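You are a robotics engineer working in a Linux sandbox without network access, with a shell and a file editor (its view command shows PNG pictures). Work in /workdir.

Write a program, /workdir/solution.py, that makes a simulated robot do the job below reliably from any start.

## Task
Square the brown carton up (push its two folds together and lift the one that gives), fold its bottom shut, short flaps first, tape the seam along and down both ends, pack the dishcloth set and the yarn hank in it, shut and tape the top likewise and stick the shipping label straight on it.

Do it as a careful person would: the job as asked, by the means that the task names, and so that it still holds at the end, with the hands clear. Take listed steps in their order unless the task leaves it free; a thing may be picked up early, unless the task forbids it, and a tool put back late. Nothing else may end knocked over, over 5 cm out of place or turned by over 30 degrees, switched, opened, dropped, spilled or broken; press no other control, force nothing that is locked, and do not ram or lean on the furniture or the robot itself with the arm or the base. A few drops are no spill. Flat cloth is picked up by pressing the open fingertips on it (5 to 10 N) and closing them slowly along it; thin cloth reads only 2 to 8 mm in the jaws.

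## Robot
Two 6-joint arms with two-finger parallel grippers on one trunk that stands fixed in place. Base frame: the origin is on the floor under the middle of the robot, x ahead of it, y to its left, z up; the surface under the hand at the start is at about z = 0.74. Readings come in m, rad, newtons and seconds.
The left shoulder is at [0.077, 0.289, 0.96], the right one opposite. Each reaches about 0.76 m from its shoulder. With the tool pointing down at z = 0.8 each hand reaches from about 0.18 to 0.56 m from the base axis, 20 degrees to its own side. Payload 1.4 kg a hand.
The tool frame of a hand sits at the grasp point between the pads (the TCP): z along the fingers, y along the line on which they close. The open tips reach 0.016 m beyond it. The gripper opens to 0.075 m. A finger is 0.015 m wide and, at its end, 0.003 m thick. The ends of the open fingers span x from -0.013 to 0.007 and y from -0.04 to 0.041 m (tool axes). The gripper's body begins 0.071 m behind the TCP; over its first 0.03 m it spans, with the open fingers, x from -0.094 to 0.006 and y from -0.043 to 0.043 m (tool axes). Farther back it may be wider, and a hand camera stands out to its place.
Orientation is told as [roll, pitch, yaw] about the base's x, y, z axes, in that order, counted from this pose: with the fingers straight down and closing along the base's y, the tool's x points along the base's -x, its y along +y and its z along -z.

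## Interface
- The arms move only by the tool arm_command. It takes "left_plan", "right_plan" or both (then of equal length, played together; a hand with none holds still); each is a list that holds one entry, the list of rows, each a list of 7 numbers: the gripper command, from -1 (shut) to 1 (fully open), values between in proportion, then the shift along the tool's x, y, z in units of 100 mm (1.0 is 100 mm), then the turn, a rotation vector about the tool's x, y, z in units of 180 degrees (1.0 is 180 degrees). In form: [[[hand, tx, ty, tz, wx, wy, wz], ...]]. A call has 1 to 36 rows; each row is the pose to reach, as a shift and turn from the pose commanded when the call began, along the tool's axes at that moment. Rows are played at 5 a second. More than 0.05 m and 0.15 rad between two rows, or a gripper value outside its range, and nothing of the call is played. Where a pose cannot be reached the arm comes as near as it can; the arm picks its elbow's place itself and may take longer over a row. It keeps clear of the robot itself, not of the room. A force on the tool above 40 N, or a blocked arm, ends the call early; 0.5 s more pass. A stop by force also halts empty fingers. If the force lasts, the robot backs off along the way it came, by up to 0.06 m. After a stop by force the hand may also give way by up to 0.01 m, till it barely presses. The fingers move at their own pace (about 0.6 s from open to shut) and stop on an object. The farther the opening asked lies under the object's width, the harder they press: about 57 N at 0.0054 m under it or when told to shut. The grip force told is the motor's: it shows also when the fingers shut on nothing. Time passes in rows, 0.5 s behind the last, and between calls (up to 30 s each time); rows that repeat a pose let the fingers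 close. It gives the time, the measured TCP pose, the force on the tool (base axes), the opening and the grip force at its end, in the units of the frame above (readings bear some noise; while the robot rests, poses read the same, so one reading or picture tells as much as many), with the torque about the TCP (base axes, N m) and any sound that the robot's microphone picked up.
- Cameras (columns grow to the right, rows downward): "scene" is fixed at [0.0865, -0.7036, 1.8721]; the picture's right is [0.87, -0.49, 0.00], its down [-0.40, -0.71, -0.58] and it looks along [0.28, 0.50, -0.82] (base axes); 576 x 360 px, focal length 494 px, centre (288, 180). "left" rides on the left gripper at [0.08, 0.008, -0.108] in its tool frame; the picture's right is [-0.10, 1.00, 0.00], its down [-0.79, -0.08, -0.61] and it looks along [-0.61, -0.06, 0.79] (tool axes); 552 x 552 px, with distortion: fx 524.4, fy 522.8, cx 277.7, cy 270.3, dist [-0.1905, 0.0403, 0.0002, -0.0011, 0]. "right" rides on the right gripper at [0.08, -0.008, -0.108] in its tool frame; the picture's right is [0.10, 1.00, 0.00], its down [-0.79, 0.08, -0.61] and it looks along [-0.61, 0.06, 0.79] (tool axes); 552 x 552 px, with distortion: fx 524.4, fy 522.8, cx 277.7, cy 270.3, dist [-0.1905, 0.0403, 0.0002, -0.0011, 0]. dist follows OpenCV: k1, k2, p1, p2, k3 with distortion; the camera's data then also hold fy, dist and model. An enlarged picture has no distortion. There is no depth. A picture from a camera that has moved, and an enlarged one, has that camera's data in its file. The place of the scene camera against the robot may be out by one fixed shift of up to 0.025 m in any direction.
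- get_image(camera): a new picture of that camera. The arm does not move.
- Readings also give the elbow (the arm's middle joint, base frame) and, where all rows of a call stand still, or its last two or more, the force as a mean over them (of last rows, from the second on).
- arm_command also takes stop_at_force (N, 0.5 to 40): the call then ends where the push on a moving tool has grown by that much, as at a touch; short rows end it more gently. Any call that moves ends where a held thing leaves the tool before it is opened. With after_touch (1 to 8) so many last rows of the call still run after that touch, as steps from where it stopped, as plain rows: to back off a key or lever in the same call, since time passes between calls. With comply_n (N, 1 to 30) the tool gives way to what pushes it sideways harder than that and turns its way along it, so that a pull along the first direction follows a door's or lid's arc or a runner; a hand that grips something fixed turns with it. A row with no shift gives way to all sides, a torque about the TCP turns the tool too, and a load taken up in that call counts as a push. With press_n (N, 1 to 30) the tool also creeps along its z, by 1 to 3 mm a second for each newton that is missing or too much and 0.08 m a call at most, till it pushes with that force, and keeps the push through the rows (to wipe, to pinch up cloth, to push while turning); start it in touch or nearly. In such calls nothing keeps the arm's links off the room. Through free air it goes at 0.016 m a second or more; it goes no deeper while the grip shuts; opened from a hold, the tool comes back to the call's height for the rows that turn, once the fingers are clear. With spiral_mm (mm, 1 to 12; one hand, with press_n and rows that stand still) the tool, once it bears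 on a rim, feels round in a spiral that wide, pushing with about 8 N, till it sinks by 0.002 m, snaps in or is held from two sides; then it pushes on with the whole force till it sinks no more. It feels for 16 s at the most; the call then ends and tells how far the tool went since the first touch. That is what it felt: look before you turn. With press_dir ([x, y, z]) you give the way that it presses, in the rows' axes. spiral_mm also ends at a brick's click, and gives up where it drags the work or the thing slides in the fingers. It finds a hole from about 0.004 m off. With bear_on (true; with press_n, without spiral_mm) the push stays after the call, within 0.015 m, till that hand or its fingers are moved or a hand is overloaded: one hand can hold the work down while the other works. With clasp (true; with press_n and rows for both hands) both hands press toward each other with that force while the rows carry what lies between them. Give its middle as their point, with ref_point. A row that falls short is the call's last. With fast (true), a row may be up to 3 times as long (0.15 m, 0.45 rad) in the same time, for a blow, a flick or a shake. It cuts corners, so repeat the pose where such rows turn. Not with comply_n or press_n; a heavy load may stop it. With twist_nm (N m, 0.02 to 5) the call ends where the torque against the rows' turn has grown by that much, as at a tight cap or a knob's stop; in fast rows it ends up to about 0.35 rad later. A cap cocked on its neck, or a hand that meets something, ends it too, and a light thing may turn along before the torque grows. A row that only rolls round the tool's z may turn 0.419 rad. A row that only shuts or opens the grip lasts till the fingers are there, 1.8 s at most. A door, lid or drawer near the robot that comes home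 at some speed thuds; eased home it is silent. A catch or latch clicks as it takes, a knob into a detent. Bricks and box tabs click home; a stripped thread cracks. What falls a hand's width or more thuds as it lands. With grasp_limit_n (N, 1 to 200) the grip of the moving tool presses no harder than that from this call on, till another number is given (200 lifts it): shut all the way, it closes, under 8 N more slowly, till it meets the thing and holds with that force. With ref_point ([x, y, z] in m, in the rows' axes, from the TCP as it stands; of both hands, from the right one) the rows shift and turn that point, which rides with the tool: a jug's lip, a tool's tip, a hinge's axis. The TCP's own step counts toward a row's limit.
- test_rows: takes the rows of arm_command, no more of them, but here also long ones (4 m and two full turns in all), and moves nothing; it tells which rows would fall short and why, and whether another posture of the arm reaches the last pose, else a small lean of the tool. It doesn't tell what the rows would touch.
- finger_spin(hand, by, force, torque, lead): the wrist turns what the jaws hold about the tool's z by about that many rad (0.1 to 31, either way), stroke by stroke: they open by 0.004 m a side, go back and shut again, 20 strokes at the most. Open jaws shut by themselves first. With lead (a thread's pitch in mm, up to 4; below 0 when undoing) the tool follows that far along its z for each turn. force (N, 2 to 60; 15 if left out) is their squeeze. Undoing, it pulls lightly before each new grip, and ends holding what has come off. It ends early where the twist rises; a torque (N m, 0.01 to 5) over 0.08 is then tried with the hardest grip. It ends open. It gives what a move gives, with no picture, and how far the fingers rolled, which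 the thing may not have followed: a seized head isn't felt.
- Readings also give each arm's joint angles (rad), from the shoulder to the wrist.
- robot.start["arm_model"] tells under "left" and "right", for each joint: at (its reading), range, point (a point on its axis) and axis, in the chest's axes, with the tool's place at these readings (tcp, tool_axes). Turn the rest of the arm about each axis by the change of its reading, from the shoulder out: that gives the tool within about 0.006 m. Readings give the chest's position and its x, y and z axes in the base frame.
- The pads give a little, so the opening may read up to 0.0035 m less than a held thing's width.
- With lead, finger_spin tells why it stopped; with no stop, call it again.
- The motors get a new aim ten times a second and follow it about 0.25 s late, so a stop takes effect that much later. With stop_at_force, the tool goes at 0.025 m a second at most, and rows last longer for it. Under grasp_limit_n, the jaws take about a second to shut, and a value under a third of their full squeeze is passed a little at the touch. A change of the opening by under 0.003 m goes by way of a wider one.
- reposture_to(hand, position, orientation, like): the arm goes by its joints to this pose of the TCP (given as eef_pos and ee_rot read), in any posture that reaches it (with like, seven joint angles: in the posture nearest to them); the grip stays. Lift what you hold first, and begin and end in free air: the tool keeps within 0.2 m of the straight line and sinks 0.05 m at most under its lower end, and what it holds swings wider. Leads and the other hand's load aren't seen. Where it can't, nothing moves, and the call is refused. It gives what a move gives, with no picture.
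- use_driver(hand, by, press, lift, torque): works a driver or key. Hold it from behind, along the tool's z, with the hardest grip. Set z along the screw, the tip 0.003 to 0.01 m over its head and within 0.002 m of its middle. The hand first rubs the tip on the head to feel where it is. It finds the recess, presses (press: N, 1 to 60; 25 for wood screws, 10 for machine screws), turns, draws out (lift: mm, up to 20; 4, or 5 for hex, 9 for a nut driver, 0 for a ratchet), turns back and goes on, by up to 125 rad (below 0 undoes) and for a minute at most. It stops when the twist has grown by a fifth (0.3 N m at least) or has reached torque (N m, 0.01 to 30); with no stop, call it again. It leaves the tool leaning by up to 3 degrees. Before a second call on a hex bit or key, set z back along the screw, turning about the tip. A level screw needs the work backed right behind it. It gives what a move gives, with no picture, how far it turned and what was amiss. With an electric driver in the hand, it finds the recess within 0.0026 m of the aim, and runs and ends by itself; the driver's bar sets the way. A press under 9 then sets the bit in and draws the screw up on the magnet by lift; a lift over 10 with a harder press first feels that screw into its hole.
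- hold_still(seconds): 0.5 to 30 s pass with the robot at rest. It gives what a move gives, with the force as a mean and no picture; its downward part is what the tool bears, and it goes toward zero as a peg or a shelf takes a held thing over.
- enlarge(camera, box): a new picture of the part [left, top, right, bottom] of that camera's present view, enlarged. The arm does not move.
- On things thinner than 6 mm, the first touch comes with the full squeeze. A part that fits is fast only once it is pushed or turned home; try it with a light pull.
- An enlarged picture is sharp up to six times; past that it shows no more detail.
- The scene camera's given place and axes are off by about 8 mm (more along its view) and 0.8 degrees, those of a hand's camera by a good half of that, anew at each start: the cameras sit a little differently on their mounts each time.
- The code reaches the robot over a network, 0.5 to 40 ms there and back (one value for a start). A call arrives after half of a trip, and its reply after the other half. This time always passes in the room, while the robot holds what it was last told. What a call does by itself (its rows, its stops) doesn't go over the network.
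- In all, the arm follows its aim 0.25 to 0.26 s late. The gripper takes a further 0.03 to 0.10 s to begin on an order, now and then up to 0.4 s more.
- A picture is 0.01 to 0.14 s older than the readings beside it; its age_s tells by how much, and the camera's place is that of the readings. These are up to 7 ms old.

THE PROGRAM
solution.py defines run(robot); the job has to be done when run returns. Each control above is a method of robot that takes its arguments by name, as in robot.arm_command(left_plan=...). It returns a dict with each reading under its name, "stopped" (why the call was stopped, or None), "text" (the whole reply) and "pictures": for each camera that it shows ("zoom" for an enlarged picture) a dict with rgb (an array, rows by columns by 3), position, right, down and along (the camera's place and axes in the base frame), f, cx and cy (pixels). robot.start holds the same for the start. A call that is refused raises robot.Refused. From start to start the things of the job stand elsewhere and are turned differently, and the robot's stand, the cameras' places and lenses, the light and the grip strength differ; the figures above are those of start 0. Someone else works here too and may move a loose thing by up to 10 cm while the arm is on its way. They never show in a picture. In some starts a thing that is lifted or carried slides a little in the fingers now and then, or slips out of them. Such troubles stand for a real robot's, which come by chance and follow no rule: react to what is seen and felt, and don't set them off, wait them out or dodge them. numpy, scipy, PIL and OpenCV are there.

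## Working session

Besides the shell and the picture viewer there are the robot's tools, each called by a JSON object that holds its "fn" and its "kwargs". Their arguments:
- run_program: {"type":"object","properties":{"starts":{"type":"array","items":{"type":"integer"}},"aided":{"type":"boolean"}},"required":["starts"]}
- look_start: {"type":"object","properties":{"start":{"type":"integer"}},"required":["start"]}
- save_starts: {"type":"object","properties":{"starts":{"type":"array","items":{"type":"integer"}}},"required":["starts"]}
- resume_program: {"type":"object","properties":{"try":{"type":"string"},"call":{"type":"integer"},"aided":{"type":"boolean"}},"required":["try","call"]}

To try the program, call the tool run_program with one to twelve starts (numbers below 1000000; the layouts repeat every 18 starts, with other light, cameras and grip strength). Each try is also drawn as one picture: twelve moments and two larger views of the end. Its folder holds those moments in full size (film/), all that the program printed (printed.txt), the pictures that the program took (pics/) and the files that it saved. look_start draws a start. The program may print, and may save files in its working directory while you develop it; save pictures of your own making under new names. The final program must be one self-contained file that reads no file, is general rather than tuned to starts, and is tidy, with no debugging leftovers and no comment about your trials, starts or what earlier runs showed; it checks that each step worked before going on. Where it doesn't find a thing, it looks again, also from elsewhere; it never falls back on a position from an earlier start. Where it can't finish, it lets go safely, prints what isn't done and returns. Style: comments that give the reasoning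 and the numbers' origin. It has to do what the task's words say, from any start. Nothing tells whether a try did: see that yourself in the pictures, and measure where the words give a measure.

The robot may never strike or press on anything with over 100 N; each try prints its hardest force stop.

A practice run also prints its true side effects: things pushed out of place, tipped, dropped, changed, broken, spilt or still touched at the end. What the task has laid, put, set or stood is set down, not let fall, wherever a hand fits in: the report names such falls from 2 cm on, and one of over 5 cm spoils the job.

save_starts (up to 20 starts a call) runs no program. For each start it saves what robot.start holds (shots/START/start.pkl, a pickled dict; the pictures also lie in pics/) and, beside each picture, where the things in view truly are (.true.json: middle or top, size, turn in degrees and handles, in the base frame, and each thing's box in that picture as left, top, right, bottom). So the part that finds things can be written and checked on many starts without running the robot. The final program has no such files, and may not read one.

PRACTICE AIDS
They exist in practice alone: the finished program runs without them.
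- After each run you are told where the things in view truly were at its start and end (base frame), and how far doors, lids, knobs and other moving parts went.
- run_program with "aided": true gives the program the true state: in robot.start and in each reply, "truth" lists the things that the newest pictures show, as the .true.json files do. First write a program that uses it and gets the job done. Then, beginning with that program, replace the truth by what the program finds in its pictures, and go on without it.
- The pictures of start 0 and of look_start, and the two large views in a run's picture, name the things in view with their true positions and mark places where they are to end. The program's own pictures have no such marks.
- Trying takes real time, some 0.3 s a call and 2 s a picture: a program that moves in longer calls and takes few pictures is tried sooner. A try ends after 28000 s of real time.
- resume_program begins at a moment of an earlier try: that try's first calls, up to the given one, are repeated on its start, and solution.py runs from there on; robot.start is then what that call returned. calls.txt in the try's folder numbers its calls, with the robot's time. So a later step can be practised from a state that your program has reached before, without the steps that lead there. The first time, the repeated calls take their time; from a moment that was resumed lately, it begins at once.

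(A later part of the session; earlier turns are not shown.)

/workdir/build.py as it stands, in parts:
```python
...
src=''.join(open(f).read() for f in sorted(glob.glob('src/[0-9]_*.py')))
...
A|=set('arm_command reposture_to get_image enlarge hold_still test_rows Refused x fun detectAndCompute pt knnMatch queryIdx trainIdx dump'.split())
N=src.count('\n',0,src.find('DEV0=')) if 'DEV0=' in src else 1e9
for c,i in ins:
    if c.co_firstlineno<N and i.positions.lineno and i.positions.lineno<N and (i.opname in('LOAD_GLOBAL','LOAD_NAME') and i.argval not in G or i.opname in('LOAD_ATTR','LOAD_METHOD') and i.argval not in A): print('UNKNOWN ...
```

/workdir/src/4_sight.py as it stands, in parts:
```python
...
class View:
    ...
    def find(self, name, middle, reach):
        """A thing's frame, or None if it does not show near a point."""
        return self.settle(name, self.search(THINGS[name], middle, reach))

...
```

View /workdir/v/a.png

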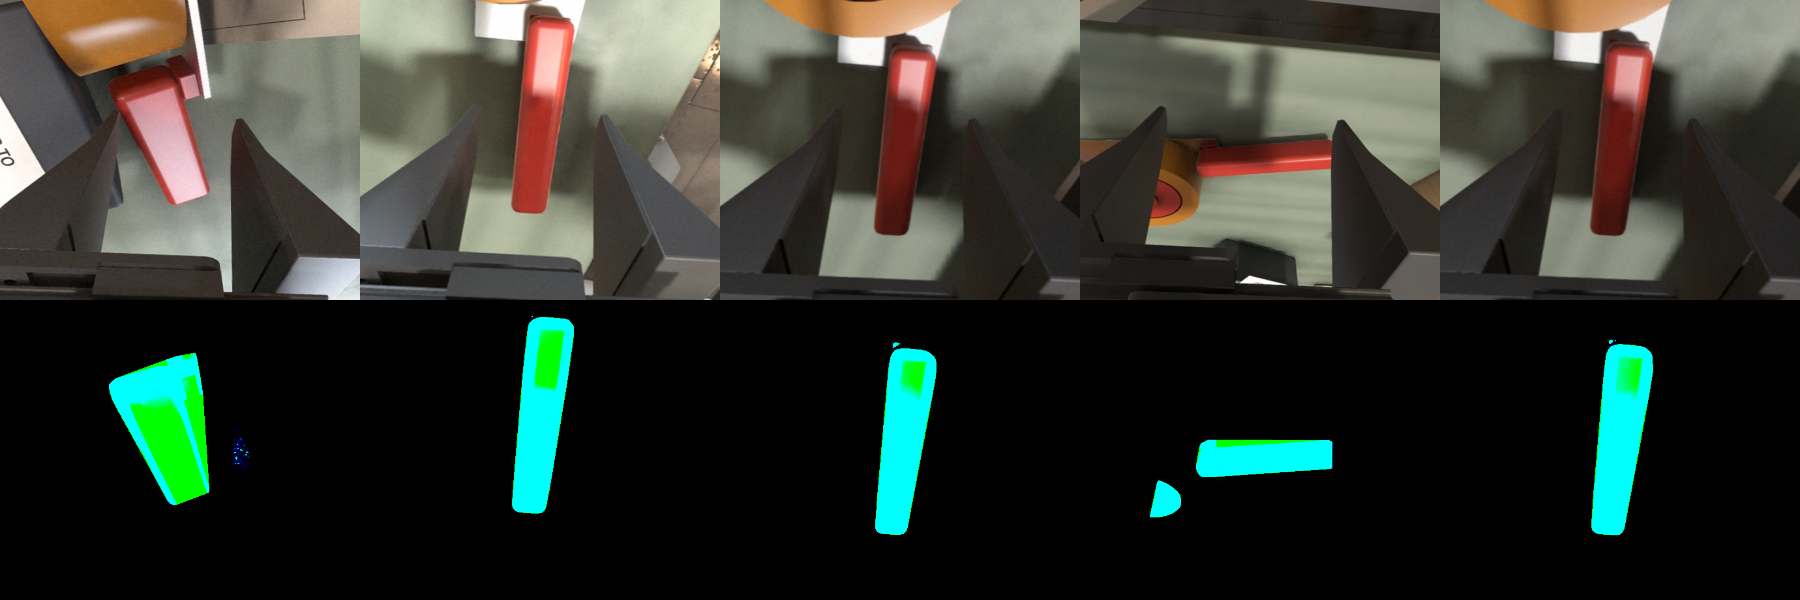

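{"fn": "run_program", "kwargs": {"starts": [70,86,87,88,89,90,91,92,93,94,95,96]}}

```text
start 70: the program ran to its end; ended at 5 s after 3 calls; force stops 0; side effects: none; picture: runs/082_start70/film.png
truly, at the start (base frame, m): brown carton middle [0.321, 0.074, 0.742], turned -84.0 degrees; dishcloth set middle [0.284, 0.302, 0.765], turned 119.0 degrees; brown carton inside top [0.277, 0.069, 0.818], turned -84.0 degrees; yarn hank middle [0.512, 0.186, 0.766], turned 114.0 degrees; shipping label middle [0.522, -0.316, 0.815], turned -94.0 degrees; brown carton back bottom flap middle [0.248, -0.085, 0.751], turned to 0.0 degrees (shut 90.0, open 0.0); brown carton back wall middle [0.337, -0.076, 0.751], turned to 178.0 degrees (shut 90.0, open 0.0); brown carton front bottom flap middle [0.233, 0.064, 0.742], turned to 0.0 degrees (shut 90.0, open 0.0); brown carton left bottom flap middle [0.233, 0.1, 0.748], turned to 0.0 degrees (shut 90.0, open 0.0); brown carton back top flap middle [0.425, -0.066, 0.751], turned to 0.0 degrees (shut 90.0, open 0.0); brown carton left wall middle [0.317, 0.108, 0.748], turned to 2.0 degrees (shut 90.0, open 0.0); brown carton left top flap middle [0.402, 0.117, 0.748], turned to 0.0 degrees (shut 90.0, open 0.0); brown carton front top flap middle [0.409, 0.083, 0.742], turned to 0.0 degrees (shut 90.0, open 0.0); pattern card middle [0.738, 0.36, 0.88], turned -90.0 degrees; label feeder middle [0.548, -0.318, 0.777], turned -94.0 degrees
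truly, at the end (base frame, m): brown carton middle [0.321, 0.074, 0.742], turned -84.0 degrees; dishcloth set middle [0.284, 0.302, 0.765], turned 119.0 degrees; brown carton inside top [0.277, 0.069, 0.818], turned -84.0 degrees; yarn hank middle [0.512, 0.186, 0.766], turned 114.0 degrees; shipping label middle [0.522, -0.316, 0.815], turned -94.0 degrees; brown carton left wall middle [0.317, 0.108, 0.748], turned to 2.0 degrees (shut 90.0, open 0.0); brown carton left top flap middle [0.402, 0.117, 0.748], turned to 0.0 degrees (shut 90.0, open 0.0); red tape gun middle [0.346, -0.436, 0.769], turned -80.0 degrees; brown carton left bottom flap middle [0.233, 0.1, 0.748], turned to 0.0 degrees (shut 90.0, open 0.0); brown carton front top flap middle [0.409, 0.083, 0.742], turned to 0.0 degrees (shut 90.0, open 0.0); brown carton front bottom flap middle [0.233, 0.064, 0.742], turned to 0.0 degrees (shut 90.0, open 0.0); label feeder middle [0.548, -0.318, 0.777], turned -94.0 degrees; brown carton back wall middle [0.337, -0.076, 0.751], turned to 178.0 degrees (shut 90.0, open 0.0); brown carton back top flap middle [0.425, -0.066, 0.751], turned to 0.0 degrees (shut 90.0, open 0.0); pattern card middle [0.738, 0.36, 0.88], turned -90.0 degrees; brown carton back bottom flap middle [0.248, -0.085, 0.751], turned to 0.0 degrees (shut 90.0, open 0.0)
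truly, parts that move: brown carton back bottom flap turns from 90 (shut) to 0 (open) degrees: 0 at the start, 0 to 0 on the way, 0 at the end; brown carton back wall turns from 90 (shut) to 0 (open) degrees: 178 at the start, 178 to 178 on the way, 178 at the end; brown carton front bottom flap turns from 90 (shut) to 0 (open) degrees: 0 at the start, 0 to 0 on the way, 0 at the end; brown carton left bottom flap turns from 90 (shut) to 0 (open) degrees: 0 at the start, 0 to 0 on the way, 0 at the end; brown carton back top flap turns from 90 (shut) to 0 (open) degrees: 0 at the start, 0 to 0 on the way, 0 at the end; brown carton left wall turns from 90 (shut) to 0 (open) degrees: 2 at the start, 2 to 2 on the way, 2 at the end; brown carton left top flap turns from 90 (shut) to 0 (open) degrees: 0 at the start, 0 to 0 on the way, 0 at the end; brown carton front top flap turns from 90 (shut) to 0 (open) degrees: 0 at the start, 0 to 0 on the way, 0 at the end

start 86: the program ran to its end; ended at 4 s after 3 calls; force stops 0; side effects: none; picture: runs/082_start86/film.png
truly, at the start (base frame, m): brown carton middle [0.31, 0.038, 0.742], turned -66.0 degrees; dishcloth set middle [0.256, 0.36, 0.765], turned -56.0 degrees; brown carton inside top [0.269, 0.02, 0.818], turned -66.0 degrees; yarn hank middle [0.504, 0.258, 0.766], turned 77.0 degrees; shipping label middle [0.449, -0.315, 0.815], turned -110.0 degrees; brown carton back wall middle [0.371, -0.099, 0.751], turned to 178.0 degrees (shut 90.0, open 0.0); brown carton back bottom flap middle [0.29, -0.135, 0.751], turned to 0.0 degrees (shut 90.0, open 0.0); brown carton right wall middle [0.385, -0.132, 0.744], turned to 2.0 degrees (shut 90.0, open 0.0); brown carton right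 bottom flap middle [0.307, -0.166, 0.744], turned to -0.0 degrees (shut 90.0, open 0.0); brown carton back top flap middle [0.452, -0.063, 0.751], turned to 0.0 degrees (shut 90.0, open 0.0); brown carton left top flap middle [0.373, 0.104, 0.748], turned to 0.0 degrees (shut 90.0, open 0.0); brown carton front bottom flap middle [0.229, 0.002, 0.742], turned to 0.0 degrees (shut 90.0, open 0.0); brown carton left wall middle [0.296, 0.07, 0.748], turned to 2.0 degrees (shut 90.0, open 0.0); brown carton left bottom flap middle [0.218, 0.035, 0.748], turned to 0.0 degrees (shut 90.0, open 0.0); brown carton front top flap middle [0.391, 0.074, 0.742], turned to 0.0 degrees (shut 90.0, open 0.0); label feeder middle [0.473, -0.324, 0.777], turned -110.0 degrees
truly, at the end (base frame, m): brown carton middle [0.31, 0.038, 0.742], turned -66.0 degrees; dishcloth set middle [0.256, 0.36, 0.765], turned -56.0 degrees; brown carton inside top [0.269, 0.02, 0.818], turned -66.0 degrees; yarn hank middle [0.504, 0.258, 0.766], turned 77.0 degrees; shipping label middle [0.449, -0.315, 0.815], turned -110.0 degrees; brown carton left top flap middle [0.373, 0.104, 0.748], turned to 0.0 degrees (shut 90.0, open 0.0); brown carton front top flap middle [0.391, 0.074, 0.742], turned to 0.0 degrees (shut 90.0, open 0.0); brown carton left wall middle [0.296, 0.07, 0.748], turned to 2.0 degrees (shut 90.0, open 0.0); brown carton left bottom flap middle [0.218, 0.035, 0.748], turned to 0.0 degrees (shut 90.0, open 0.0); brown carton front bottom flap middle [0.229, 0.002, 0.742], turned to 0.0 degrees (shut 90.0, open 0.0); brown carton back top flap middle [0.452, -0.063, 0.751], turned to 0.0 degrees (shut 90.0, open 0.0); pattern card middle [0.688, 0.41, 0.88], turned -90.0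 degrees; brown carton back wall middle [0.371, -0.099, 0.751], turned to 178.0 degrees (shut 90.0, open 0.0); brown carton right top flap middle [0.463, -0.097, 0.744], turned to -0.0 degrees (shut 90.0, open 0.0); brown carton right wall middle [0.385, -0.132, 0.744], turned to 2.0 degrees (shut 90.0, open 0.0); brown carton back bottom flap middle [0.29, -0.135, 0.751], turned to 0.0 degrees (shut 90.0, open 0.0)
truly, parts that move: brown carton back wall turns from 90 (shut) to 0 (open) degrees: 178 at the start, 178 to 178 on the way, 178 at the end; brown carton back bottom flap turns from 90 (shut) to 0 (open) degrees: 0 at the start, 0 to 0 on the way, 0 at the end; brown carton right wall turns from 90 (shut) to 0 (open) degrees: 2 at the start, 2 to 2 on the way, 2 at the end; brown carton right bottom flap turns from 90 (shut) to 0 (open) degrees: -0 at the start, -0 to -0 on the way, -0 at the end; brown carton back top flap turns from 90 (shut) to 0 (open) degrees: 0 at the start, 0 to 0 on the way, 0 at the end; brown carton left top flap turns from 90 (shut) to 0 (open) degrees: 0 at the start, 0 to 0 on the way, 0 at the end; brown carton front bottom flap turns from 90 (shut) to 0 (open) degrees: 0 at the start, 0 to 0 on the way, 0 at the end; brown carton left wall turns from 90 (shut) to 0 (open) degrees: 2 at the start, 2 to 2 on the way, 2 at the end

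start 87: the program ran to its end; ended at 7 s after 5 calls; force stops 0; side effects: none; picture: runs/082_start87/film.png
truly, at the start (base frame, m): brown carton middle [0.454, 0.128, 0.742], turned -72.0 degrees; dishcloth set middle [0.473, 0.404, 0.765], turned 110.0 degrees; brown carton inside top [0.412, 0.114, 0.818], turned -72.0 degrees; yarn hank middle [0.633, 0.409, 0.766], turned -98.0 degrees; shipping label middle [0.706, -0.264, 0.815], turned -108.0 degrees; brown carton back bottom flap middle [0.417, -0.042, 0.751], turned to 0.0 degrees (shut 90.0, open 0.0); brown carton front bottom flap middle [0.37, 0.1, 0.742], turned to 0.0 degrees (shut 90.0, open 0.0); brown carton left bottom flap middle [0.363, 0.135, 0.748], turned to 0.0 degrees (shut 90.0, open 0.0); brown carton right bottom flap middle [0.432, -0.074, 0.744], turned to -0.0 degrees (shut 90.0, open 0.0); brown carton back wall middle [0.501, -0.014, 0.751], turned to 178.0 degrees (shut 90.0, open 0.0); brown carton left wall middle [0.443, 0.161, 0.748], turned to 2.0 degrees (shut 90.0, open 0.0); brown carton right wall middle [0.512, -0.048, 0.744], turned to 2.0 degrees (shut 90.0, open 0.0); brown carton back top flap middle [0.586, 0.014, 0.751], turned to 0.0 degrees (shut 90.0, open 0.0); brown carton front top flap middle [0.539, 0.156, 0.742], turned to 0.0 degrees (shut 90.0, open 0.0); brown carton left top flap middle [0.524, 0.188, 0.748], turned to 0.0 degrees (shut 90.0, open 0.0); brown carton right top flap middle [0.593, -0.021, 0.744], turned to -0.0 degrees (shut 90.0, open 0.0)
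truly, at the end (base frame, m): brown carton middle [0.454, 0.128, 0.742], turned -72.0 degrees; dishcloth set middle [0.473, 0.404, 0.765], turned 110.0 degrees; brown carton inside top [0.412, 0.114, 0.818], turned -72.0 degrees; yarn hank middle [0.633, 0.409, 0.766], turned -98.0 degrees; shipping label middle [0.706, -0.264, 0.815], turned -108.0 degrees
truly, parts that move: brown carton back bottom flap turns from 90 (shut) to 0 (open) degrees: 0 at the start, 0 to 0 on the way, 0 at the end; brown carton front bottom flap turns from 90 (shut) to 0 (open) degrees: 0 at the start, 0 to 0 on the way, 0 at the end; brown carton left bottom flap turns from 90 (shut) to 0 (open) degrees: 0 at the start, 0 to 0 on the way, 0 at the end; brown carton right bottom flap turns from 90 (shut) to 0 (open) degrees: -0 at the start, -0 to -0 on the way, -0 at the end; brown carton back wall turns from 90 (shut) to 0 (open) degrees: 178 at the start, 178 to 178 on the way, 178 at the end; brown carton left wall turns from 90 (shut) to 0 (open) degrees: 2 at the start, 2 to 2 on the way, 2 at the end; brown carton right wall turns from 90 (shut) to 0 (open) degrees: 2 at the start, 2 to 2 on the way, 2 at the end; brown carton back top flap turns from 90 (shut) to 0 (open) degrees: 0 at the start, 0 to 0 on the way, 0 at the end

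start 88: the program ran to its end; ended at 7 s after 3 calls; force stops 0; side effects: none; picture: runs/082_start88/film.png
truly, at the start (base frame, m): brown carton middle [0.321, 0.073, 0.742], turned -84.0 degrees; dishcloth set middle [0.284, 0.302, 0.765], turned 119.0 degrees; brown carton inside top [0.277, 0.069, 0.818], turned -84.0 degrees; yarn hank middle [0.512, 0.186, 0.766], turned 114.0 degrees; shipping label middle [0.522, -0.317, 0.815], turned -94.0 degrees; brown carton back bottom flap middle [0.248, -0.085, 0.751], turned to 0.0 degrees (shut 90.0, open 0.0); brown carton left wall middle [0.317, 0.108, 0.748], turned to 2.0 degrees (shut 90.0, open 0.0); brown carton right bottom flap middle [0.256, -0.119, 0.744], turned to -0.0 degrees (shut 90.0, open 0.0); brown carton back wall middle [0.337, -0.076, 0.751], turned to 178.0 degrees (shut 90.0, open 0.0); brown carton left top flap middle [0.402, 0.117, 0.748], turned to 0.0 degrees (shut 90.0, open 0.0); brown carton right wall middle [0.34, -0.111, 0.744], turned to 2.0 degrees (shut 90.0, open 0.0); brown carton left bottom flap middle [0.233, 0.099, 0.748], turned to 0.0 degrees (shut 90.0, open 0.0); brown carton front top flap middle [0.409, 0.083, 0.742], turned to 0.0 degrees (shut 90.0, open 0.0); brown carton front bottom flap middle [0.233, 0.064, 0.742], turned to 0.0 degrees (shut 90.0, open 0.0); brown carton back top flap middle [0.425, -0.066, 0.751], turned to 0.0 degrees (shut 90.0, open 0.0); label feeder middle [0.548, -0.318, 0.777], turned -94.0 degrees
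truly, at the end (base frame, m): brown carton middle [0.321, 0.073, 0.742], turned -84.0 degrees; dishcloth set middle [0.284, 0.302, 0.765], turned 119.0 degrees; brown carton inside top [0.277, 0.069, 0.818], turned -84.0 degrees; yarn hank middle [0.512, 0.186, 0.766], turned 114.0 degrees; shipping label middle [0.522, -0.317, 0.815], turned -94.0 degrees; brown carton left wall middle [0.317, 0.108, 0.748], turned to 2.0 degrees (shut 90.0, open 0.0); brown carton left top flap middle [0.402, 0.117, 0.748], turned to 0.0 degrees (shut 90.0, open 0.0); brown carton left bottom flap middle [0.233, 0.099, 0.748], turned to 0.0 degrees (shut 90.0, open 0.0); brown carton front top flap middle [0.409, 0.083, 0.742], turned to 0.0 degrees (shut 90.0, open 0.0); brown carton front bottom flap middle [0.233, 0.064, 0.742], turned to 0.0 degrees (shut 90.0, open 0.0); red tape gun middle [0.346, -0.436, 0.769], turned -80.0 degrees; brown carton back wall middle [0.337, -0.076, 0.751], turned to 178.0 degrees (shut 90.0, open 0.0); brown carton back top flap middle [0.425, -0.066, 0.751], turned to 0.0 degrees (shut 90.0, open 0.0); brown carton back bottom flap middle [0.248, -0.085, 0.751], turned to 0.0 degrees (shut 90.0, open 0.0); brown carton right wall middle [0.34, -0.111, 0.744], turned to 2.0 degrees (shut 90.0, open 0.0); brown carton right bottom flap middle [0.256, -0.119, 0.744], turned to -0.0 degrees (shut 90.0, open 0.0)
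truly, parts that move: brown carton back bottom flap turns from 90 (shut) to 0 (open) degrees: 0 at the start, 0 to 0 on the way, 0 at the end; brown carton left wall turns from 90 (shut) to 0 (open) degrees: 2 at the start, 2 to 2 on the way, 2 at the end; brown carton right bottom flap turns from 90 (shut) to 0 (open) degrees: -0 at the start, -0 to -0 on the way, -0 at the end; brown carton back wall turns from 90 (shut) to 0 (open) degrees: 178 at the start, 178 to 178 on the way, 178 at the end; brown carton left top flap turns from 90 (shut) to 0 (open) degrees: 0 at the start, 0 to 0 on the way, 0 at the end; brown carton right wall turns from 90 (shut) to 0 (open) degrees: 2 at the start, 2 to 2 on the way, 2 at the end; brown carton left bottom flap turns from 90 (shut) to 0 (open) degrees: 0 at the start, 0 to 0 on the way, 0 at the end; brown carton front top flap turns from 90 (shut) to 0 (open) degrees: 0 at the start, 0 to 0 on the way, 0 at the end

start 89: the program ran to its end; ended at 4 s after 3 calls; force stops 0; side effects: none; picture: runs/082_start89/film.png
truly, at the start (base frame, m): brown carton middle [0.478, 0.118, 0.742], turned -83.0 degrees; dishcloth set middle [0.352, 0.443, 0.765], turned 96.0 degrees; brown carton inside top [0.433, 0.113, 0.818], turned -83.0 degrees; yarn hank middle [0.535, 0.359, 0.766], turned -34.0 degrees; shipping label middle [0.527, -0.208, 0.815], turned -121.0 degrees; brown carton back bottom flap middle [0.407, -0.041, 0.751], turned to 0.0 degrees (shut 90.0, open 0.0); brown carton right bottom flap middle [0.415, -0.076, 0.744], turned to -0.0 degrees (shut 90.0, open 0.0); brown carton front bottom flap middle [0.389, 0.108, 0.742], turned to 0.0 degrees (shut 90.0, open 0.0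); brown carton left bottom flap middle [0.389, 0.143, 0.748], turned to 0.0 degrees (shut 90.0, open 0.0); brown carton back wall middle [0.495, -0.031, 0.751], turned to 178.0 degrees (shut 90.0, open 0.0); brown carton left wall middle [0.474, 0.153, 0.748], turned to 2.0 degrees (shut 90.0, open 0.0); brown carton left top flap middle [0.558, 0.163, 0.748], turned to 0.0 degrees (shut 90.0, open 0.0); brown carton back top flap middle [0.583, -0.021, 0.751], turned to 0.0 degrees (shut 90.0, open 0.0); red tape gun middle [0.354, -0.331, 0.769], turned -77.0 degrees; label feeder middle [0.55, -0.222, 0.777], turned -121.0 degrees; brown carton front top flap middle [0.566, 0.128, 0.742], turned to 0.0 degrees (shut 90.0, open 0.0)
truly, at the end (base frame, m): brown carton middle [0.478, 0.118, 0.742], turned -83.0 degrees; dishcloth set middle [0.352, 0.443, 0.765], turned 96.0 degrees; brown carton inside top [0.433, 0.113, 0.818], turned -83.0 degrees; yarn hank middle [0.535, 0.359, 0.766], turned -34.0 degrees; shipping label middle [0.527, -0.208, 0.815], turned -121.0 degrees; brown carton left bottom flap middle [0.389, 0.143, 0.748], turned to 0.0 degrees (shut 90.0, open 0.0); brown carton front bottom flap middle [0.389, 0.108, 0.742], turned to 0.0 degrees (shut 90.0, open 0.0); brown carton left wall middle [0.474, 0.153, 0.748], turned to 2.0 degrees (shut 90.0, open 0.0); brown carton left top flap middle [0.558, 0.163, 0.748], turned to 0.0 degrees (shut 90.0, open 0.0); brown carton front top flap middle [0.566, 0.128, 0.742], turned to 0.0 degrees (shut 90.0, open 0.0); brown carton back bottom flap middle [0.407, -0.041, 0.751], turned to 0.0 degrees (shut 90.0, open 0.0)
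truly, parts that move: brown carton back bottom flap turns from 90 (shut) to 0 (open) degrees: 0 at the start, 0 to 0 on the way, 0 at the end; brown carton right bottom flap turns from 90 (shut) to 0 (open) degrees: -0 at the start, -0 to -0 on the way, -0 at the end; brown carton front bottom flap turns from 90 (shut) to 0 (open) degrees: 0 at the start, 0 to 0 on the way, 0 at the end; brown carton left bottom flap turns from 90 (shut) to 0 (open) degrees: 0 at the start, 0 to 0 on the way, 0 at the end; brown carton back wall turns from 90 (shut) to 0 (open) degrees: 178 at the start, 178 to 178 on the way, 178 at the end; brown carton left wall turns from 90 (shut) to 0 (open) degrees: 2 at the start, 2 to 2 on the way, 2 at the end; brown carton left top flap turns from 90 (shut) to 0 (open) degrees: 0 at the start, 0 to 0 on the way, 0 at the end; brown carton back top flap turns from 90 (shut) to 0 (open) degrees: 0 at the start, 0 to 0 on the way, 0 at the end

start 90: the program ran to its end; ended at 4 s after 3 calls; force stops 0; side effects: none; picture: runs/082_start90/film.png
truly, at the start (base frame, m): brown carton middle [0.488, -0.075, 0.742], turned -70.0 degrees; dishcloth set middle [0.402, 0.171, 0.765], turned -100.0 degrees; brown carton inside top [0.446, -0.09, 0.818], turned -70.0 degrees; yarn hank middle [0.6, 0.201, 0.766], turned -78.0 degrees; shipping label middle [0.603, -0.386, 0.815], turned -78.0 degrees; brown carton front bottom flap middle [0.404, -0.104, 0.742], turned to 0.0 degrees (shut 90.0, open 0.0); brown carton left bottom flap middle [0.396, -0.07, 0.748], turned to 0.0 degrees (shut 90.0, open 0.0); brown carton back bottom flap middle [0.454, -0.246, 0.751], turned to 0.0 degrees (shut 90.0, open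 0.0); brown carton right bottom flap middle [0.47, -0.277, 0.744], turned to -0.0 degrees (shut 90.0, open 0.0); brown carton left wall middle [0.476, -0.042, 0.748], turned to 2.0 degrees (shut 90.0, open 0.0); brown carton back wall middle [0.538, -0.216, 0.751], turned to 178.0 degrees (shut 90.0, open 0.0); brown carton left top flap middle [0.556, -0.013, 0.748], turned to 0.0 degrees (shut 90.0, open 0.0); brown carton front top flap middle [0.571, -0.045, 0.742], turned to 0.0 degrees (shut 90.0, open 0.0); brown carton back top flap middle [0.622, -0.186, 0.751], turned to 0.0 degrees (shut 90.0, open 0.0); label feeder middle [0.629, -0.38, 0.777], turned -78.0 degrees; red tape gun middle [0.419, -0.508, 0.769], turned -74.0 degrees
truly, at the end (base frame, m): brown carton middle [0.488, -0.075, 0.742], turned -70.0 degrees; dishcloth set middle [0.402, 0.171, 0.765], turned -100.0 degrees; brown carton inside top [0.446, -0.09, 0.818], turned -70.0 degrees; yarn hank middle [0.6, 0.201, 0.766], turned -78.0 degrees; shipping label middle [0.603, -0.386, 0.815], turned -78.0 degrees; brown carton left bottom flap middle [0.396, -0.07, 0.748], turned to 0.0 degrees (shut 90.0, open 0.0); brown carton left wall middle [0.476, -0.042, 0.748], turned to 2.0 degrees (shut 90.0, open 0.0); brown carton front bottom flap middle [0.404, -0.104, 0.742], turned to 0.0 degrees (shut 90.0, open 0.0); brown carton left top flap middle [0.556, -0.013, 0.748], turned to 0.0 degrees (shut 90.0, open 0.0); brown carton front top flap middle [0.571, -0.045, 0.742], turned to 0.0 degrees (shut 90.0, open 0.0)
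truly, parts that move: brown carton front bottom flap turns from 90 (shut) to 0 (open) degrees: 0 at the start, 0 to 0 on the way, 0 at the end; brown carton left bottom flap turns from 90 (shut) to 0 (open) degrees: 0 at the start, 0 to 0 on the way, 0 at the end; brown carton back bottom flap turns from 90 (shut) to 0 (open) degrees: 0 at the start, 0 to 0 on the way, 0 at the end; brown carton right bottom flap turns from 90 (shut) to 0 (open) degrees: -0 at the start, -0 to -0 on the way, -0 at the end; brown carton left wall turns from 90 (shut) to 0 (open) degrees: 2 at the start, 2 to 2 on the way, 2 at the end; brown carton back wall turns from 90 (shut) to 0 (open) degrees: 178 at the start, 178 to 178 on the way, 178 at the end; brown carton left top flap turns from 90 (shut) to 0 (open) degrees: 0 at the start, 0 to 0 on the way, 0 at the end; brown carton front top flap turns from 90 (shut) to 0 (open) degrees: 0 at the start, 0 to 0 on the way, 0 at the end

start 91: the program ran to its end; ended at 7 s after 5 calls; force stops 0; side effects: none; picture: runs/082_start91/film.png
truly, at the start (base frame, m): brown carton middle [0.451, -0.059, 0.742], turned -63.0 degrees; dishcloth set middle [0.436, 0.224, 0.765], turned 95.0 degrees; brown carton inside top [0.411, -0.079, 0.818], turned -63.0 degrees; yarn hank middle [0.662, 0.212, 0.766], turned 168.0 degrees; shipping label middle [0.571, -0.477, 0.815], turned -57.0 degrees; brown carton left wall middle [0.434, -0.028, 0.748], turned to 2.0 degrees (shut 90.0, open 0.0); brown carton left bottom flap middle [0.359, -0.067, 0.748], turned to 0.0 degrees (shut 90.0, open 0.0); brown carton left top flap middle [0.51, 0.011, 0.748], turned to 0.0 degrees (shut 90.0, open 0.0); brown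 carton front bottom flap middle [0.372, -0.1, 0.742], turned to 0.0 degrees (shut 90.0, open 0.0); brown carton front top flap middle [0.53, -0.018, 0.742], turned to 0.0 degrees (shut 90.0, open 0.0); brown carton back bottom flap middle [0.441, -0.233, 0.751], turned to 0.0 degrees (shut 90.0, open 0.0); brown carton back wall middle [0.52, -0.192, 0.751], turned to 178.0 degrees (shut 90.0, open 0.0); brown carton back top flap middle [0.598, -0.151, 0.751], turned to 0.0 degrees (shut 90.0, open 0.0); red tape gun middle [0.391, -0.496, 0.769], turned -82.0 degrees
truly, at the end (base frame, m): brown carton middle [0.451, -0.059, 0.742], turned -63.0 degrees; dishcloth set middle [0.436, 0.224, 0.765], turned 95.0 degrees; brown carton inside top [0.411, -0.079, 0.818], turned -63.0 degrees; yarn hank middle [0.662, 0.212, 0.766], turned 168.0 degrees; shipping label middle [0.571, -0.477, 0.815], turned -57.0 degrees; brown carton left bottom flap middle [0.359, -0.067, 0.748], turned to 0.0 degrees (shut 90.0, open 0.0); brown carton left wall middle [0.434, -0.028, 0.748], turned to 2.0 degrees (shut 90.0, open 0.0); brown carton left top flap middle [0.51, 0.011, 0.748], turned to 0.0 degrees (shut 90.0, open 0.0); brown carton front bottom flap middle [0.372, -0.1, 0.742], turned to 0.0 degrees (shut 90.0, open 0.0); brown carton front top flap middle [0.53, -0.018, 0.742], turned to 0.0 degrees (shut 90.0, open 0.0)
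truly, parts that move: brown carton left wall turns from 90 (shut) to 0 (open) degrees: 2 at the start, 2 to 2 on the way, 2 at the end; brown carton left bottom flap turns from 90 (shut) to 0 (open) degrees: 0 at the start, 0 to 0 on the way, 0 at the end; brown carton left top flap turns from 90 (shut) to 0 (open) degrees: 0 at the start, 0 to 0 on the way, 0 at the end; brown carton front bottom flap turns from 90 (shut) to 0 (open) degrees: 0 at the start, 0 to 0 on the way, 0 at the end; brown carton front top flap turns from 90 (shut) to 0 (open) degrees: 0 at the start, 0 to 0 on the way, 0 at the end; brown carton back bottom flap turns from 90 (shut) to 0 (open) degrees: 0 at the start, 0 to 0 on the way, 0 at the end; brown carton back wall turns from 90 (shut) to 0 (open) degrees: 178 at the start, 178 to 178 on the way, 178 at the end; brown carton back top flap turns from 90 (shut) to 0 (open) degrees: 0 at the start, 0 to 0 on the way, 0 at the end

start 92: the program ran to its end; ended at 6 s after 5 calls; force stops 0; side effects: none; picture: runs/082_start92/film.png
truly, at the start (base frame, m): brown carton middle [0.295, 0.138, 0.742], turned -72.0 degrees; dishcloth set middle [0.302, 0.361, 0.765], turned -144.0 degrees; brown carton inside top [0.253, 0.124, 0.818], turned -72.0 degrees; yarn hank middle [0.493, 0.282, 0.766], turned -100.0 degrees; shipping label middle [0.472, -0.368, 0.815], turned -78.0 degrees; brown carton back bottom flap middle [0.257, -0.032, 0.751], turned to 0.0 degrees (shut 90.0, open 0.0); brown carton back wall middle [0.341, -0.005, 0.751], turned to 178.0 degrees (shut 90.0, open 0.0); brown carton left top flap middle [0.365, 0.197, 0.748], turned to 0.0 degrees (shut 90.0, open 0.0); brown carton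 left wall middle [0.284, 0.171, 0.748], turned to 2.0 degrees (shut 90.0, open 0.0); brown carton front top flap middle [0.38, 0.165, 0.742], turned to 0.0 degrees (shut 90.0, open 0.0); brown carton left bottom flap middle [0.204, 0.145, 0.748], turned to 0.0 degrees (shut 90.0, open 0.0); brown carton back top flap middle [0.426, 0.022, 0.751], turned to 0.0 degrees (shut 90.0, open 0.0); brown carton front bottom flap middle [0.211, 0.11, 0.742], turned to 0.0 degrees (shut 90.0, open 0.0); pattern card middle [0.688, 0.41, 0.88], turned -90.0 degrees
truly, at the end (base frame, m): brown carton middle [0.295, 0.138, 0.742], turned -72.0 degrees; dishcloth set middle [0.302, 0.361, 0.765], turned -144.0 degrees; brown carton inside top [0.253, 0.124, 0.818], turned -72.0 degrees; yarn hank middle [0.493, 0.282, 0.766], turned -100.0 degrees; shipping label middle [0.472, -0.368, 0.815], turned -78.0 degrees; brown carton left top flap middle [0.365, 0.197, 0.748], turned to 0.0 degrees (shut 90.0, open 0.0); brown carton left wall middle [0.284, 0.171, 0.748], turned to 2.0 degrees (shut 90.0, open 0.0); brown carton front top flap middle [0.38, 0.165, 0.742], turned to 0.0 degrees (shut 90.0, open 0.0); brown carton left bottom flap middle [0.204, 0.145, 0.748], turned to 0.0 degrees (shut 90.0, open 0.0); brown carton front bottom flap middle [0.211, 0.11, 0.742], turned to 0.0 degrees (shut 90.0, open 0.0); brown carton back top flap middle [0.426, 0.022, 0.751], turned to 0.0 degrees (shut 90.0, open 0.0); pattern card middle [0.688, 0.41, 0.88], turned -90.0 degrees; brown carton back wall middle [0.341, -0.005, 0.751], turned to 178.0 degrees (shut 90.0, open 0.0)
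truly, parts that move: brown carton back bottom flap turns from 90 (shut) to 0 (open) degrees: 0 at the start, 0 to 0 on the way, 0 at the end; brown carton back wall turns from 90 (shut) to 0 (open) degrees: 178 at the start, 178 to 178 on the way, 178 at the end; brown carton left top flap turns from 90 (shut) to 0 (open) degrees: 0 at the start, 0 to 0 on the way, 0 at the end; brown carton left wall turns from 90 (shut) to 0 (open) degrees: 2 at the start, 2 to 2 on the way, 2 at the end; brown carton front top flap turns from 90 (shut) to 0 (open) degrees: 0 at the start, 0 to 0 on the way, 0 at the end; brown carton left bottom flap turns from 90 (shut) to 0 (open) degrees: 0 at the start, 0 to 0 on the way, 0 at the end; brown carton back top flap turns from 90 (shut) to 0 (open) degrees: 0 at the start, 0 to 0 on the way, 0 at the end; brown carton front bottom flap turns from 90 (shut) to 0 (open) degrees: 0 at the start, 0 to 0 on the way, 0 at the end

start 93: the program ran to its end; ended at 5 s after 5 calls; force stops 0; side effects: none; picture: runs/082_start93/film.png
truly, at the start (base frame, m): brown carton middle [0.244, -0.016, 0.742], turned -86.0 degrees; dishcloth set middle [0.229, 0.252, 0.765], turned -49.0 degrees; brown carton inside top [0.2, -0.019, 0.818], turned -86.0 degrees; yarn hank middle [0.458, 0.224, 0.766], turned -104.0 degrees; shipping label middle [0.435, -0.453, 0.815], turned -80.0 degrees; brown carton right top flap middle [0.341, -0.195, 0.744], turned to -0.0 degrees (shut 90.0, open 0.0); brown carton right wall middle [0.256, -0.201, 0.744], turned to 2.0 degrees (shut 90.0, open 0.0); brown carton left top flap middle [0.327, 0.024, 0.748], turned to 0.0 degrees (shut 90.0, open 0.0); brown carton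 back top flap middle [0.342, -0.16, 0.751], turned to 0.0 degrees (shut 90.0, open 0.0); brown carton back wall middle [0.254, -0.166, 0.751], turned to 178.0 degrees (shut 90.0, open 0.0); brown carton left wall middle [0.242, 0.019, 0.748], turned to 2.0 degrees (shut 90.0, open 0.0); red tape gun middle [0.275, -0.448, 0.769], turned -79.0 degrees; brown carton front top flap middle [0.333, -0.011, 0.742], turned to 0.0 degrees (shut 90.0, open 0.0); label feeder middle [0.46, -0.448, 0.777], turned -80.0 degrees; brown carton back bottom flap middle [0.165, -0.171, 0.751], turned to 0.0 degrees (shut 90.0, open 0.0); brown carton left bottom flap middle [0.157, 0.014, 0.748], turned to 0.0 degrees (shut 90.0, open 0.0)
truly, at the end (base frame, m): brown carton middle [0.244, -0.016, 0.742], turned -86.0 degrees; dishcloth set middle [0.229, 0.252, 0.765], turned -49.0 degrees; brown carton inside top [0.2, -0.019, 0.818], turned -86.0 degrees; yarn hank middle [0.458, 0.224, 0.766], turned -104.0 degrees; shipping label middle [0.435, -0.453, 0.815], turned -80.0 degrees; red tape gun middle [0.275, -0.448, 0.769], turned -79.0 degrees; label feeder middle [0.46, -0.448, 0.777], turned -80.0 degrees; brown carton back top flap middle [0.342, -0.16, 0.751], turned to 0.0 degrees (shut 90.0, open 0.0); brown carton back wall middle [0.254, -0.166, 0.751], turned to 178.0 degrees (shut 90.0, open 0.0); brown carton left top flap middle [0.327, 0.024, 0.748], turned to 0.0 degrees (shut 90.0, open 0.0); pattern card middle [0.688, 0.31, 0.88], turned -90.0 degrees; brown carton back bottom flap middle [0.165, -0.171, 0.751], turned to 0.0 degrees (shut 90.0, open 0.0); brown carton left wall middle [0.242, 0.019, 0.748], turned to 2.0 degrees (shut 90.0, open 0.0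); brown carton front top flap middle [0.333, -0.011, 0.742], turned to 0.0 degrees (shut 90.0, open 0.0)
truly, parts that move: brown carton right top flap turns from 90 (shut) to 0 (open) degrees: -0 at the start, -0 to -0 on the way, -0 at the end; brown carton right wall turns from 90 (shut) to 0 (open) degrees: 2 at the start, 2 to 2 on the way, 2 at the end; brown carton left top flap turns from 90 (shut) to 0 (open) degrees: 0 at the start, 0 to 0 on the way, 0 at the end; brown carton back top flap turns from 90 (shut) to 0 (open) degrees: 0 at the start, 0 to 0 on the way, 0 at the end; brown carton back wall turns from 90 (shut) to 0 (open) degrees: 178 at the start, 178 to 178 on the way, 178 at the end; brown carton left wall turns from 90 (shut) to 0 (open) degrees: 2 at the start, 2 to 2 on the way, 2 at the end; brown carton front top flap turns from 90 (shut) to 0 (open) degrees: 0 at the start, 0 to 0 on the way, 0 at the end; brown carton back bottom flap turns from 90 (shut) to 0 (open) degrees: 0 at the start, 0 to 0 on the way, 0 at the end

start 94: the program ran to its end; ended at 9 s after 5 calls; force stops 0; side effects: none; picture: runs/082_start94/film.png
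truly, at the start (base frame, m): brown carton middle [0.463, 0.165, 0.742], turned -90.0 degrees; dishcloth set middle [0.412, 0.483, 0.765], turned -130.0 degrees; brown carton inside top [0.418, 0.165, 0.818], turned -90.0 degrees; yarn hank middle [0.565, 0.487, 0.766], turned -111.0 degrees; shipping label middle [0.588, -0.26, 0.815], turned -90.0 degrees; brown carton back bottom flap middle [0.374, 0.015, 0.751], turned to 0.0 degrees (shut 90.0, open 0.0); brown carton back wall middle [0.463, 0.015, 0.751], turned to 178.0 degrees (shut 90.0, open 0.0); brown carton front bottom flap middle [0.374, 0.165, 0.742], turned to 0.0 degrees (shut 90.0, open 0.0); brown carton left bottom flap middle [0.378, 0.2, 0.748], turned to 0.0 degrees (shut 90.0, open 0.0); brown carton left wall middle [0.463, 0.2, 0.748], turned to 2.0 degrees (shut 90.0, open 0.0); brown carton back top flap middle [0.552, 0.015, 0.751], turned to 0.0 degrees (shut 90.0, open 0.0); brown carton front top flap middle [0.552, 0.165, 0.742], turned to 0.0 degrees (shut 90.0, open 0.0); red tape gun middle [0.397, -0.284, 0.769], turned -80.0 degrees; brown carton left top flap middle [0.548, 0.2, 0.748], turned to 0.0 degrees (shut 90.0, open 0.0)
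truly, at the end (base frame, m): brown carton middle [0.463, 0.165, 0.742], turned -90.0 degrees; dishcloth set middle [0.412, 0.483, 0.765], turned -130.0 degrees; brown carton inside top [0.418, 0.165, 0.818], turned -90.0 degrees; yarn hank middle [0.565, 0.487, 0.766], turned -111.0 degrees; shipping label middle [0.588, -0.26, 0.815], turned -90.0 degrees; brown carton back bottom flap middle [0.374, 0.015, 0.751], turned to 0.0 degrees (shut 90.0, open 0.0); brown carton back wall middle [0.463, 0.015, 0.751], turned to 178.0 degrees (shut 90.0, open 0.0); red tape gun middle [0.397, -0.284, 0.769], turned -80.0 degrees; brown carton back top flap middle [0.552, 0.015, 0.751], turned to 0.0 degrees (shut 90.0, open 0.0); brown carton front bottom flap middle [0.374, 0.165, 0.742], turned to 0.0 degrees (shut 90.0, open 0.0); brown carton left bottom flap middle [0.378, 0.2, 0.748], turned to 0.0 degrees (shut 90.0, open 0.0)
truly, parts that move: brown carton back bottom flap turns from 90 (shut) to 0 (open) degrees: 0 at the start, 0 to 0 on the way, 0 at the end; brown carton back wall turns from 90 (shut) to 0 (open) degrees: 178 at the start, 178 to 178 on the way, 178 at the end; brown carton front bottom flap turns from 90 (shut) to 0 (open) degrees: 0 at the start, 0 to 0 on the way, 0 at the end; brown carton left bottom flap turns from 90 (shut) to 0 (open) degrees: 0 at the start, 0 to 0 on the way, 0 at the end; brown carton left wall turns from 90 (shut) to 0 (open) degrees: 2 at the start, 2 to 2 on the way, 2 at the end; brown carton back top flap turns from 90 (shut) to 0 (open) degrees: 0 at the start, 0 to 0 on the way, 0 at the end; brown carton front top flap turns from 90 (shut) to 0 (open) degrees: 0 at the start, 0 to 0 on the way, 0 at the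 end; brown carton left top flap turns from 90 (shut) to 0 (open) degrees: 0 at the start, 0 to 0 on the way, 0 at the end

start 95: the program ran to its end; ended at 4 s after 3 calls; force stops 0; side effects: none; picture: runs/082_start95/film.png
truly, at the start (base frame, m): brown carton middle [0.413, 0.165, 0.742], turned -90.0 degrees; dishcloth set middle [0.332, 0.506, 0.765], turned -108.0 degrees; brown carton inside top [0.368, 0.165, 0.818], turned -90.0 degrees; yarn hank middle [0.62, 0.214, 0.766], turned 124.0 degrees; shipping label middle [0.538, -0.26, 0.815], turned -90.0 degrees; brown carton back bottom flap middle [0.324, 0.015, 0.751], turned to 0.0 degrees (shut 90.0, open 0.0); brown carton right bottom flap middle [0.328, -0.02, 0.744], turned to -0.0 degrees (shut 90.0, open 0.0); brown carton left bottom flap middle [0.328, 0.2, 0.748], turned to 0.0 degrees (shut 90.0, open 0.0); brown carton left wall middle [0.413, 0.2, 0.748], turned to 2.0 degrees (shut 90.0, open 0.0); brown carton front bottom flap middle [0.324, 0.165, 0.742], turned to 0.0 degrees (shut 90.0, open 0.0); brown carton back wall middle [0.413, 0.015, 0.751], turned to 178.0 degrees (shut 90.0, open 0.0); brown carton right wall middle [0.413, -0.02, 0.744], turned to 2.0 degrees (shut 90.0, open 0.0); brown carton left top flap middle [0.498, 0.2, 0.748], turned to 0.0 degrees (shut 90.0, open 0.0); brown carton front top flap middle [0.502, 0.165, 0.742], turned to 0.0 degrees (shut 90.0, open 0.0); brown carton back top flap middle [0.502, 0.015, 0.751], turned to 0.0 degrees (shut 90.0, open 0.0); brown carton right top flap middle [0.498, -0.02, 0.744], turned to -0.0 degrees (shut 90.0, open 0.0)
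truly, at the end (base frame, m): brown carton middle [0.413, 0.165, 0.742], turned -90.0 degrees; dishcloth set middle [0.332, 0.506, 0.765], turned -108.0 degrees; brown carton inside top [0.368, 0.165, 0.818], turned -90.0 degrees; yarn hank middle [0.62, 0.214, 0.766], turned 124.0 degrees; shipping label middle [0.538, -0.26, 0.815], turned -90.0 degrees; brown carton left bottom flap middle [0.328, 0.2, 0.748], turned to 0.0 degrees (shut 90.0, open 0.0); brown carton left wall middle [0.413, 0.2, 0.748], turned to 2.0 degrees (shut 90.0, open 0.0); brown carton front bottom flap middle [0.324, 0.165, 0.742], turned to 0.0 degrees (shut 90.0, open 0.0); brown carton left top flap middle [0.498, 0.2, 0.748], turned to 0.0 degrees (shut 90.0, open 0.0); brown carton front top flap middle [0.502, 0.165, 0.742], turned to 0.0 degrees (shut 90.0, open 0.0); brown carton back bottom flap middle [0.324, 0.015, 0.751], turned to 0.0 degrees (shut 90.0, open 0.0); brown carton back wall middle [0.413, 0.015, 0.751], turned to 178.0 degrees (shut 90.0, open 0.0); brown carton right bottom flap middle [0.328, -0.02, 0.744], turned to -0.0 degrees (shut 90.0, open 0.0); brown carton right wall middle [0.413, -0.02, 0.744], turned to 2.0 degrees (shut 90.0, open 0.0); brown carton back top flap middle [0.502, 0.015, 0.751], turned to 0.0 degrees (shut 90.0, open 0.0); brown carton right top flap middle [0.498, -0.02, 0.744], turned to -0.0 degrees (shut 90.0, open 0.0)
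truly, parts that move: brown carton back bottom flap turns from 90 (shut) to 0 (open) degrees: 0 at the start, 0 to 0 on the way, 0 at the end; brown carton right bottom flap turns from 90 (shut) to 0 (open) degrees: -0 at the start, -0 to -0 on the way, -0 at the end; brown carton left bottom flap turns from 90 (shut) to 0 (open) degrees: 0 at the start, 0 to 0 on the way, 0 at the end; brown carton left wall turns from 90 (shut) to 0 (open) degrees: 2 at the start, 2 to 2 on the way, 2 at the end; brown carton front bottom flap turns from 90 (shut) to 0 (open) degrees: 0 at the start, 0 to 0 on the way, 0 at the end; brown carton back wall turns from 90 (shut) to 0 (open) degrees: 178 at the start, 178 to 178 on the way, 178 at the end; brown carton right wall turns from 90 (shut) to 0 (open) degrees: 2 at the start, 2 to 2 on the way, 2 at the end; brown carton left top flap turns from 90 (shut) to 0 (open) degrees: 0 at the start, 0 to 0 on the way, 0 at the end

start 96: the program ran to its end; ended at 7 s after 5 calls; force stops 0; side effects: none; picture: runs/082_start96/film.png
truly, at the start (base frame, m): brown carton middle [0.408, 0.019, 0.742], turned -84.0 degrees; dishcloth set middle [0.344, 0.26, 0.765], turned -115.0 degrees; brown carton inside top [0.364, 0.014, 0.818], turned -84.0 degrees; yarn hank middle [0.472, 0.362, 0.766], turned -97.0 degrees; shipping label middle [0.444, -0.37, 0.815], turned -82.0 degrees; brown carton front bottom flap middle [0.32, 0.01, 0.742], turned to 0.0 degrees (shut 90.0, open 0.0); brown carton back bottom flap middle [0.336, -0.139, 0.751], turned to 0.0 degrees (shut 90.0, open 0.0); brown carton left bottom flap middle [0.32, 0.045, 0.748], turned to 0.0 degrees (shut 90.0, open 0.0); brown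 carton left wall middle [0.405, 0.054, 0.748], turned to 2.0 degrees (shut 90.0, open 0.0); brown carton back wall middle [0.424, -0.13, 0.751], turned to 178.0 degrees (shut 90.0, open 0.0); brown carton left top flap middle [0.489, 0.063, 0.748], turned to 0.0 degrees (shut 90.0, open 0.0); brown carton front top flap middle [0.497, 0.028, 0.742], turned to 0.0 degrees (shut 90.0, open 0.0); brown carton back top flap middle [0.513, -0.121, 0.751], turned to 0.0 degrees (shut 90.0, open 0.0); label feeder middle [0.47, -0.367, 0.777], turned -82.0 degrees; red tape gun middle [0.29, -0.41, 0.769], turned -79.0 degrees
truly, at the end (base frame, m): brown carton middle [0.408, 0.019, 0.742], turned -84.0 degrees; dishcloth set middle [0.344, 0.26, 0.765], turned -115.0 degrees; brown carton inside top [0.364, 0.014, 0.818], turned -84.0 degrees; yarn hank middle [0.472, 0.362, 0.766], turned -97.0 degrees; shipping label middle [0.444, -0.37, 0.815], turned -82.0 degrees; brown carton back bottom flap middle [0.336, -0.139, 0.751], turned to 0.0 degrees (shut 90.0, open 0.0); brown carton back wall middle [0.424, -0.13, 0.751], turned to 178.0 degrees (shut 90.0, open 0.0); brown carton back top flap middle [0.513, -0.121, 0.751], turned to 0.0 degrees (shut 90.0, open 0.0); label feeder middle [0.47, -0.367, 0.777], turned -82.0 degrees; brown carton front bottom flap middle [0.32, 0.01, 0.742], turned to 0.0 degrees (shut 90.0, open 0.0); brown carton left bottom flap middle [0.32, 0.045, 0.748], turned to 0.0 degrees (shut 90.0, open 0.0); brown carton left wall middle [0.405, 0.054, 0.748], turned to 2.0 degrees (shut 90.0, open 0.0); red tape gun middle [0.29, -0.41, 0.769], turned -79.0 degrees; brown carton front top flap middle [0.497, 0.028, 0.742], turned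 to 0.0 degrees (shut 90.0, open 0.0); brown carton left top flap middle [0.489, 0.063, 0.748], turned to 0.0 degrees (shut 90.0, open 0.0)
truly, parts that move: brown carton front bottom flap turns from 90 (shut) to 0 (open) degrees: 0 at the start, 0 to 0 on the way, 0 at the end; brown carton back bottom flap turns from 90 (shut) to 0 (open) degrees: 0 at the start, 0 to 0 on the way, 0 at the end; brown carton left bottom flap turns from 90 (shut) to 0 (open) degrees: 0 at the start, 0 to 0 on the way, 0 at the end; brown carton left wall turns from 90 (shut) to 0 (open) degrees: 2 at the start, 2 to 2 on the way, 2 at the end; brown carton back wall turns from 90 (shut) to 0 (open) degrees: 178 at the start, 178 to 178 on the way, 178 at the end; brown carton left top flap turns from 90 (shut) to 0 (open) degrees: 0 at the start, 0 to 0 on the way, 0 at the end; brown carton front top flap turns from 90 (shut) to 0 (open) degrees: 0 at the start, 0 to 0 on the way, 0 at the end; brown carton back top flap turns from 90 (shut) to 0 (open) degrees: 0 at the start, 0 to 0 on the way, 0 at the end
```

```bash
cd /workdir && tail -22 runs/082_start86/out.txt | cut -c1-170; grep -h "FAILED" runs/082*/out.txt | cut -c1-80 | sort | uniq -c; grep -n "FALLEN\|plan_of\|roll_of" dev.py src/*.py | cut -c1-220
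```

```text
[0] == STEP 0 finding the things t 0.0 cpu 1
[3] == FAILED NameError("name 'roll_of' is not defined") T wall - b[-,-,-,-] t[-,-,-,-] te(FLAT)
    ~~~~~~~~~~~^^^^^^
  File "solution.py", line 1147, in locate
    frame = self.zoom(middle, 0.8).find(name, middle, 0.4)
  File "solution.py", line 936, in find
    return self.settle(name, self.search(THINGS[name], middle, reach))
           ~~~~~~~~~~~^^^^^^^^^^^^^^^^^^^^^^^^^^^^^^^^^^^^^^^^^^^^^^^^
  File "solution.py", line 2505, in <lambda>
    old = getattr(cls, name); setattr(cls, name, lambda s, *a, **k: f(old, s, *a, **k))
                                                                    ~^^^^^^^^^^^^^^^^^
  File "solution.py", line 2514, in _
    f = old(s, name, *a); dbg('find', name, 'hand' if s.size[0] > 400 else 'scene', xy(f), f is not None and roll_of(f), str(true(name))[:75])
                                                                                                             ^^^^^^^
NameError: name 'roll_of' is not defined. Did you mean: 'tool_of'?

      6 [3] == FAILED NameError("name 'roll_of' is not defined") T wall - b[-,-,-,-] t[-
      6 [5] == FAILED NameError("name 'roll_of' is not defined") T wall - b[-,-,-,-] t[-
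dev.py:77:    f = old(s, name, *a); dbg('find', name, 'hand' if s.size[0] > 400 else 'scene', xy(f), f is not None and roll_of(f), str(true(name))[:75])
```

```bash
cd /workdir && sed -i 's/ f is not None and roll_of(f),//' dev.py && sed -i 's/^N=src.count.*/N=1e9/' build.py && python3 build.py | cut -c1-80 | head -20
```

```text
UNKNOWN Pickler <module> 2550
UNKNOWN Unpickler <module> 2552
UNKNOWN lastindex _play 491
UNKNOWN cost calibration 1048
UNKNOWN extract_stack where 2476
UNKNOWN filename <genexpr> 2476
UNKNOWN extract_stack <genexpr> 2476
UNKNOWN filename <genexpr> 2476
UNKNOWN lineno <genexpr> 2476
UNKNOWN lineno <genexpr> 2476
UNKNOWN extract_tb where_of 2478
UNKNOWN __traceback__ where_of 2478
UNKNOWN lineno <genexpr> 2478
UNKNOWN lineno <genexpr> 2478
UNKNOWN process_time _ 2524
UNKNOWN process_time _ 2527
UNKNOWN process_time _ 2531
UNKNOWN process_time _ 2533
UNKNOWN loads run 2557
UNKNOWN decompress run 2557
```

```bash
cd /workdir && python3 - <<'EOF'
s=open('build.py').read()
s=s.replace("N=1e9","N=src.count('\\n',0,src.find('DEV0=')) if 'DEV0=' in src else 1e9")
s=s.replace("if c.co_firstlineno<N and i.positions.lineno and i.positions.lineno<N and (i.opname in('LOAD_GLOBAL','LOAD_NAME') and i.argval not in G or i.opname","if i.positions.lineno and (i.opname in('LOAD_GLOBAL','LOAD_NAME') and i.argval not in G or i.positions.lineno<N and i.opname")
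open('build.py','w').write(s)
EOF
python3 build.py
```

```text
UNKNOWN lastindex _play 491
UNKNOWN cost calibration 1048
```

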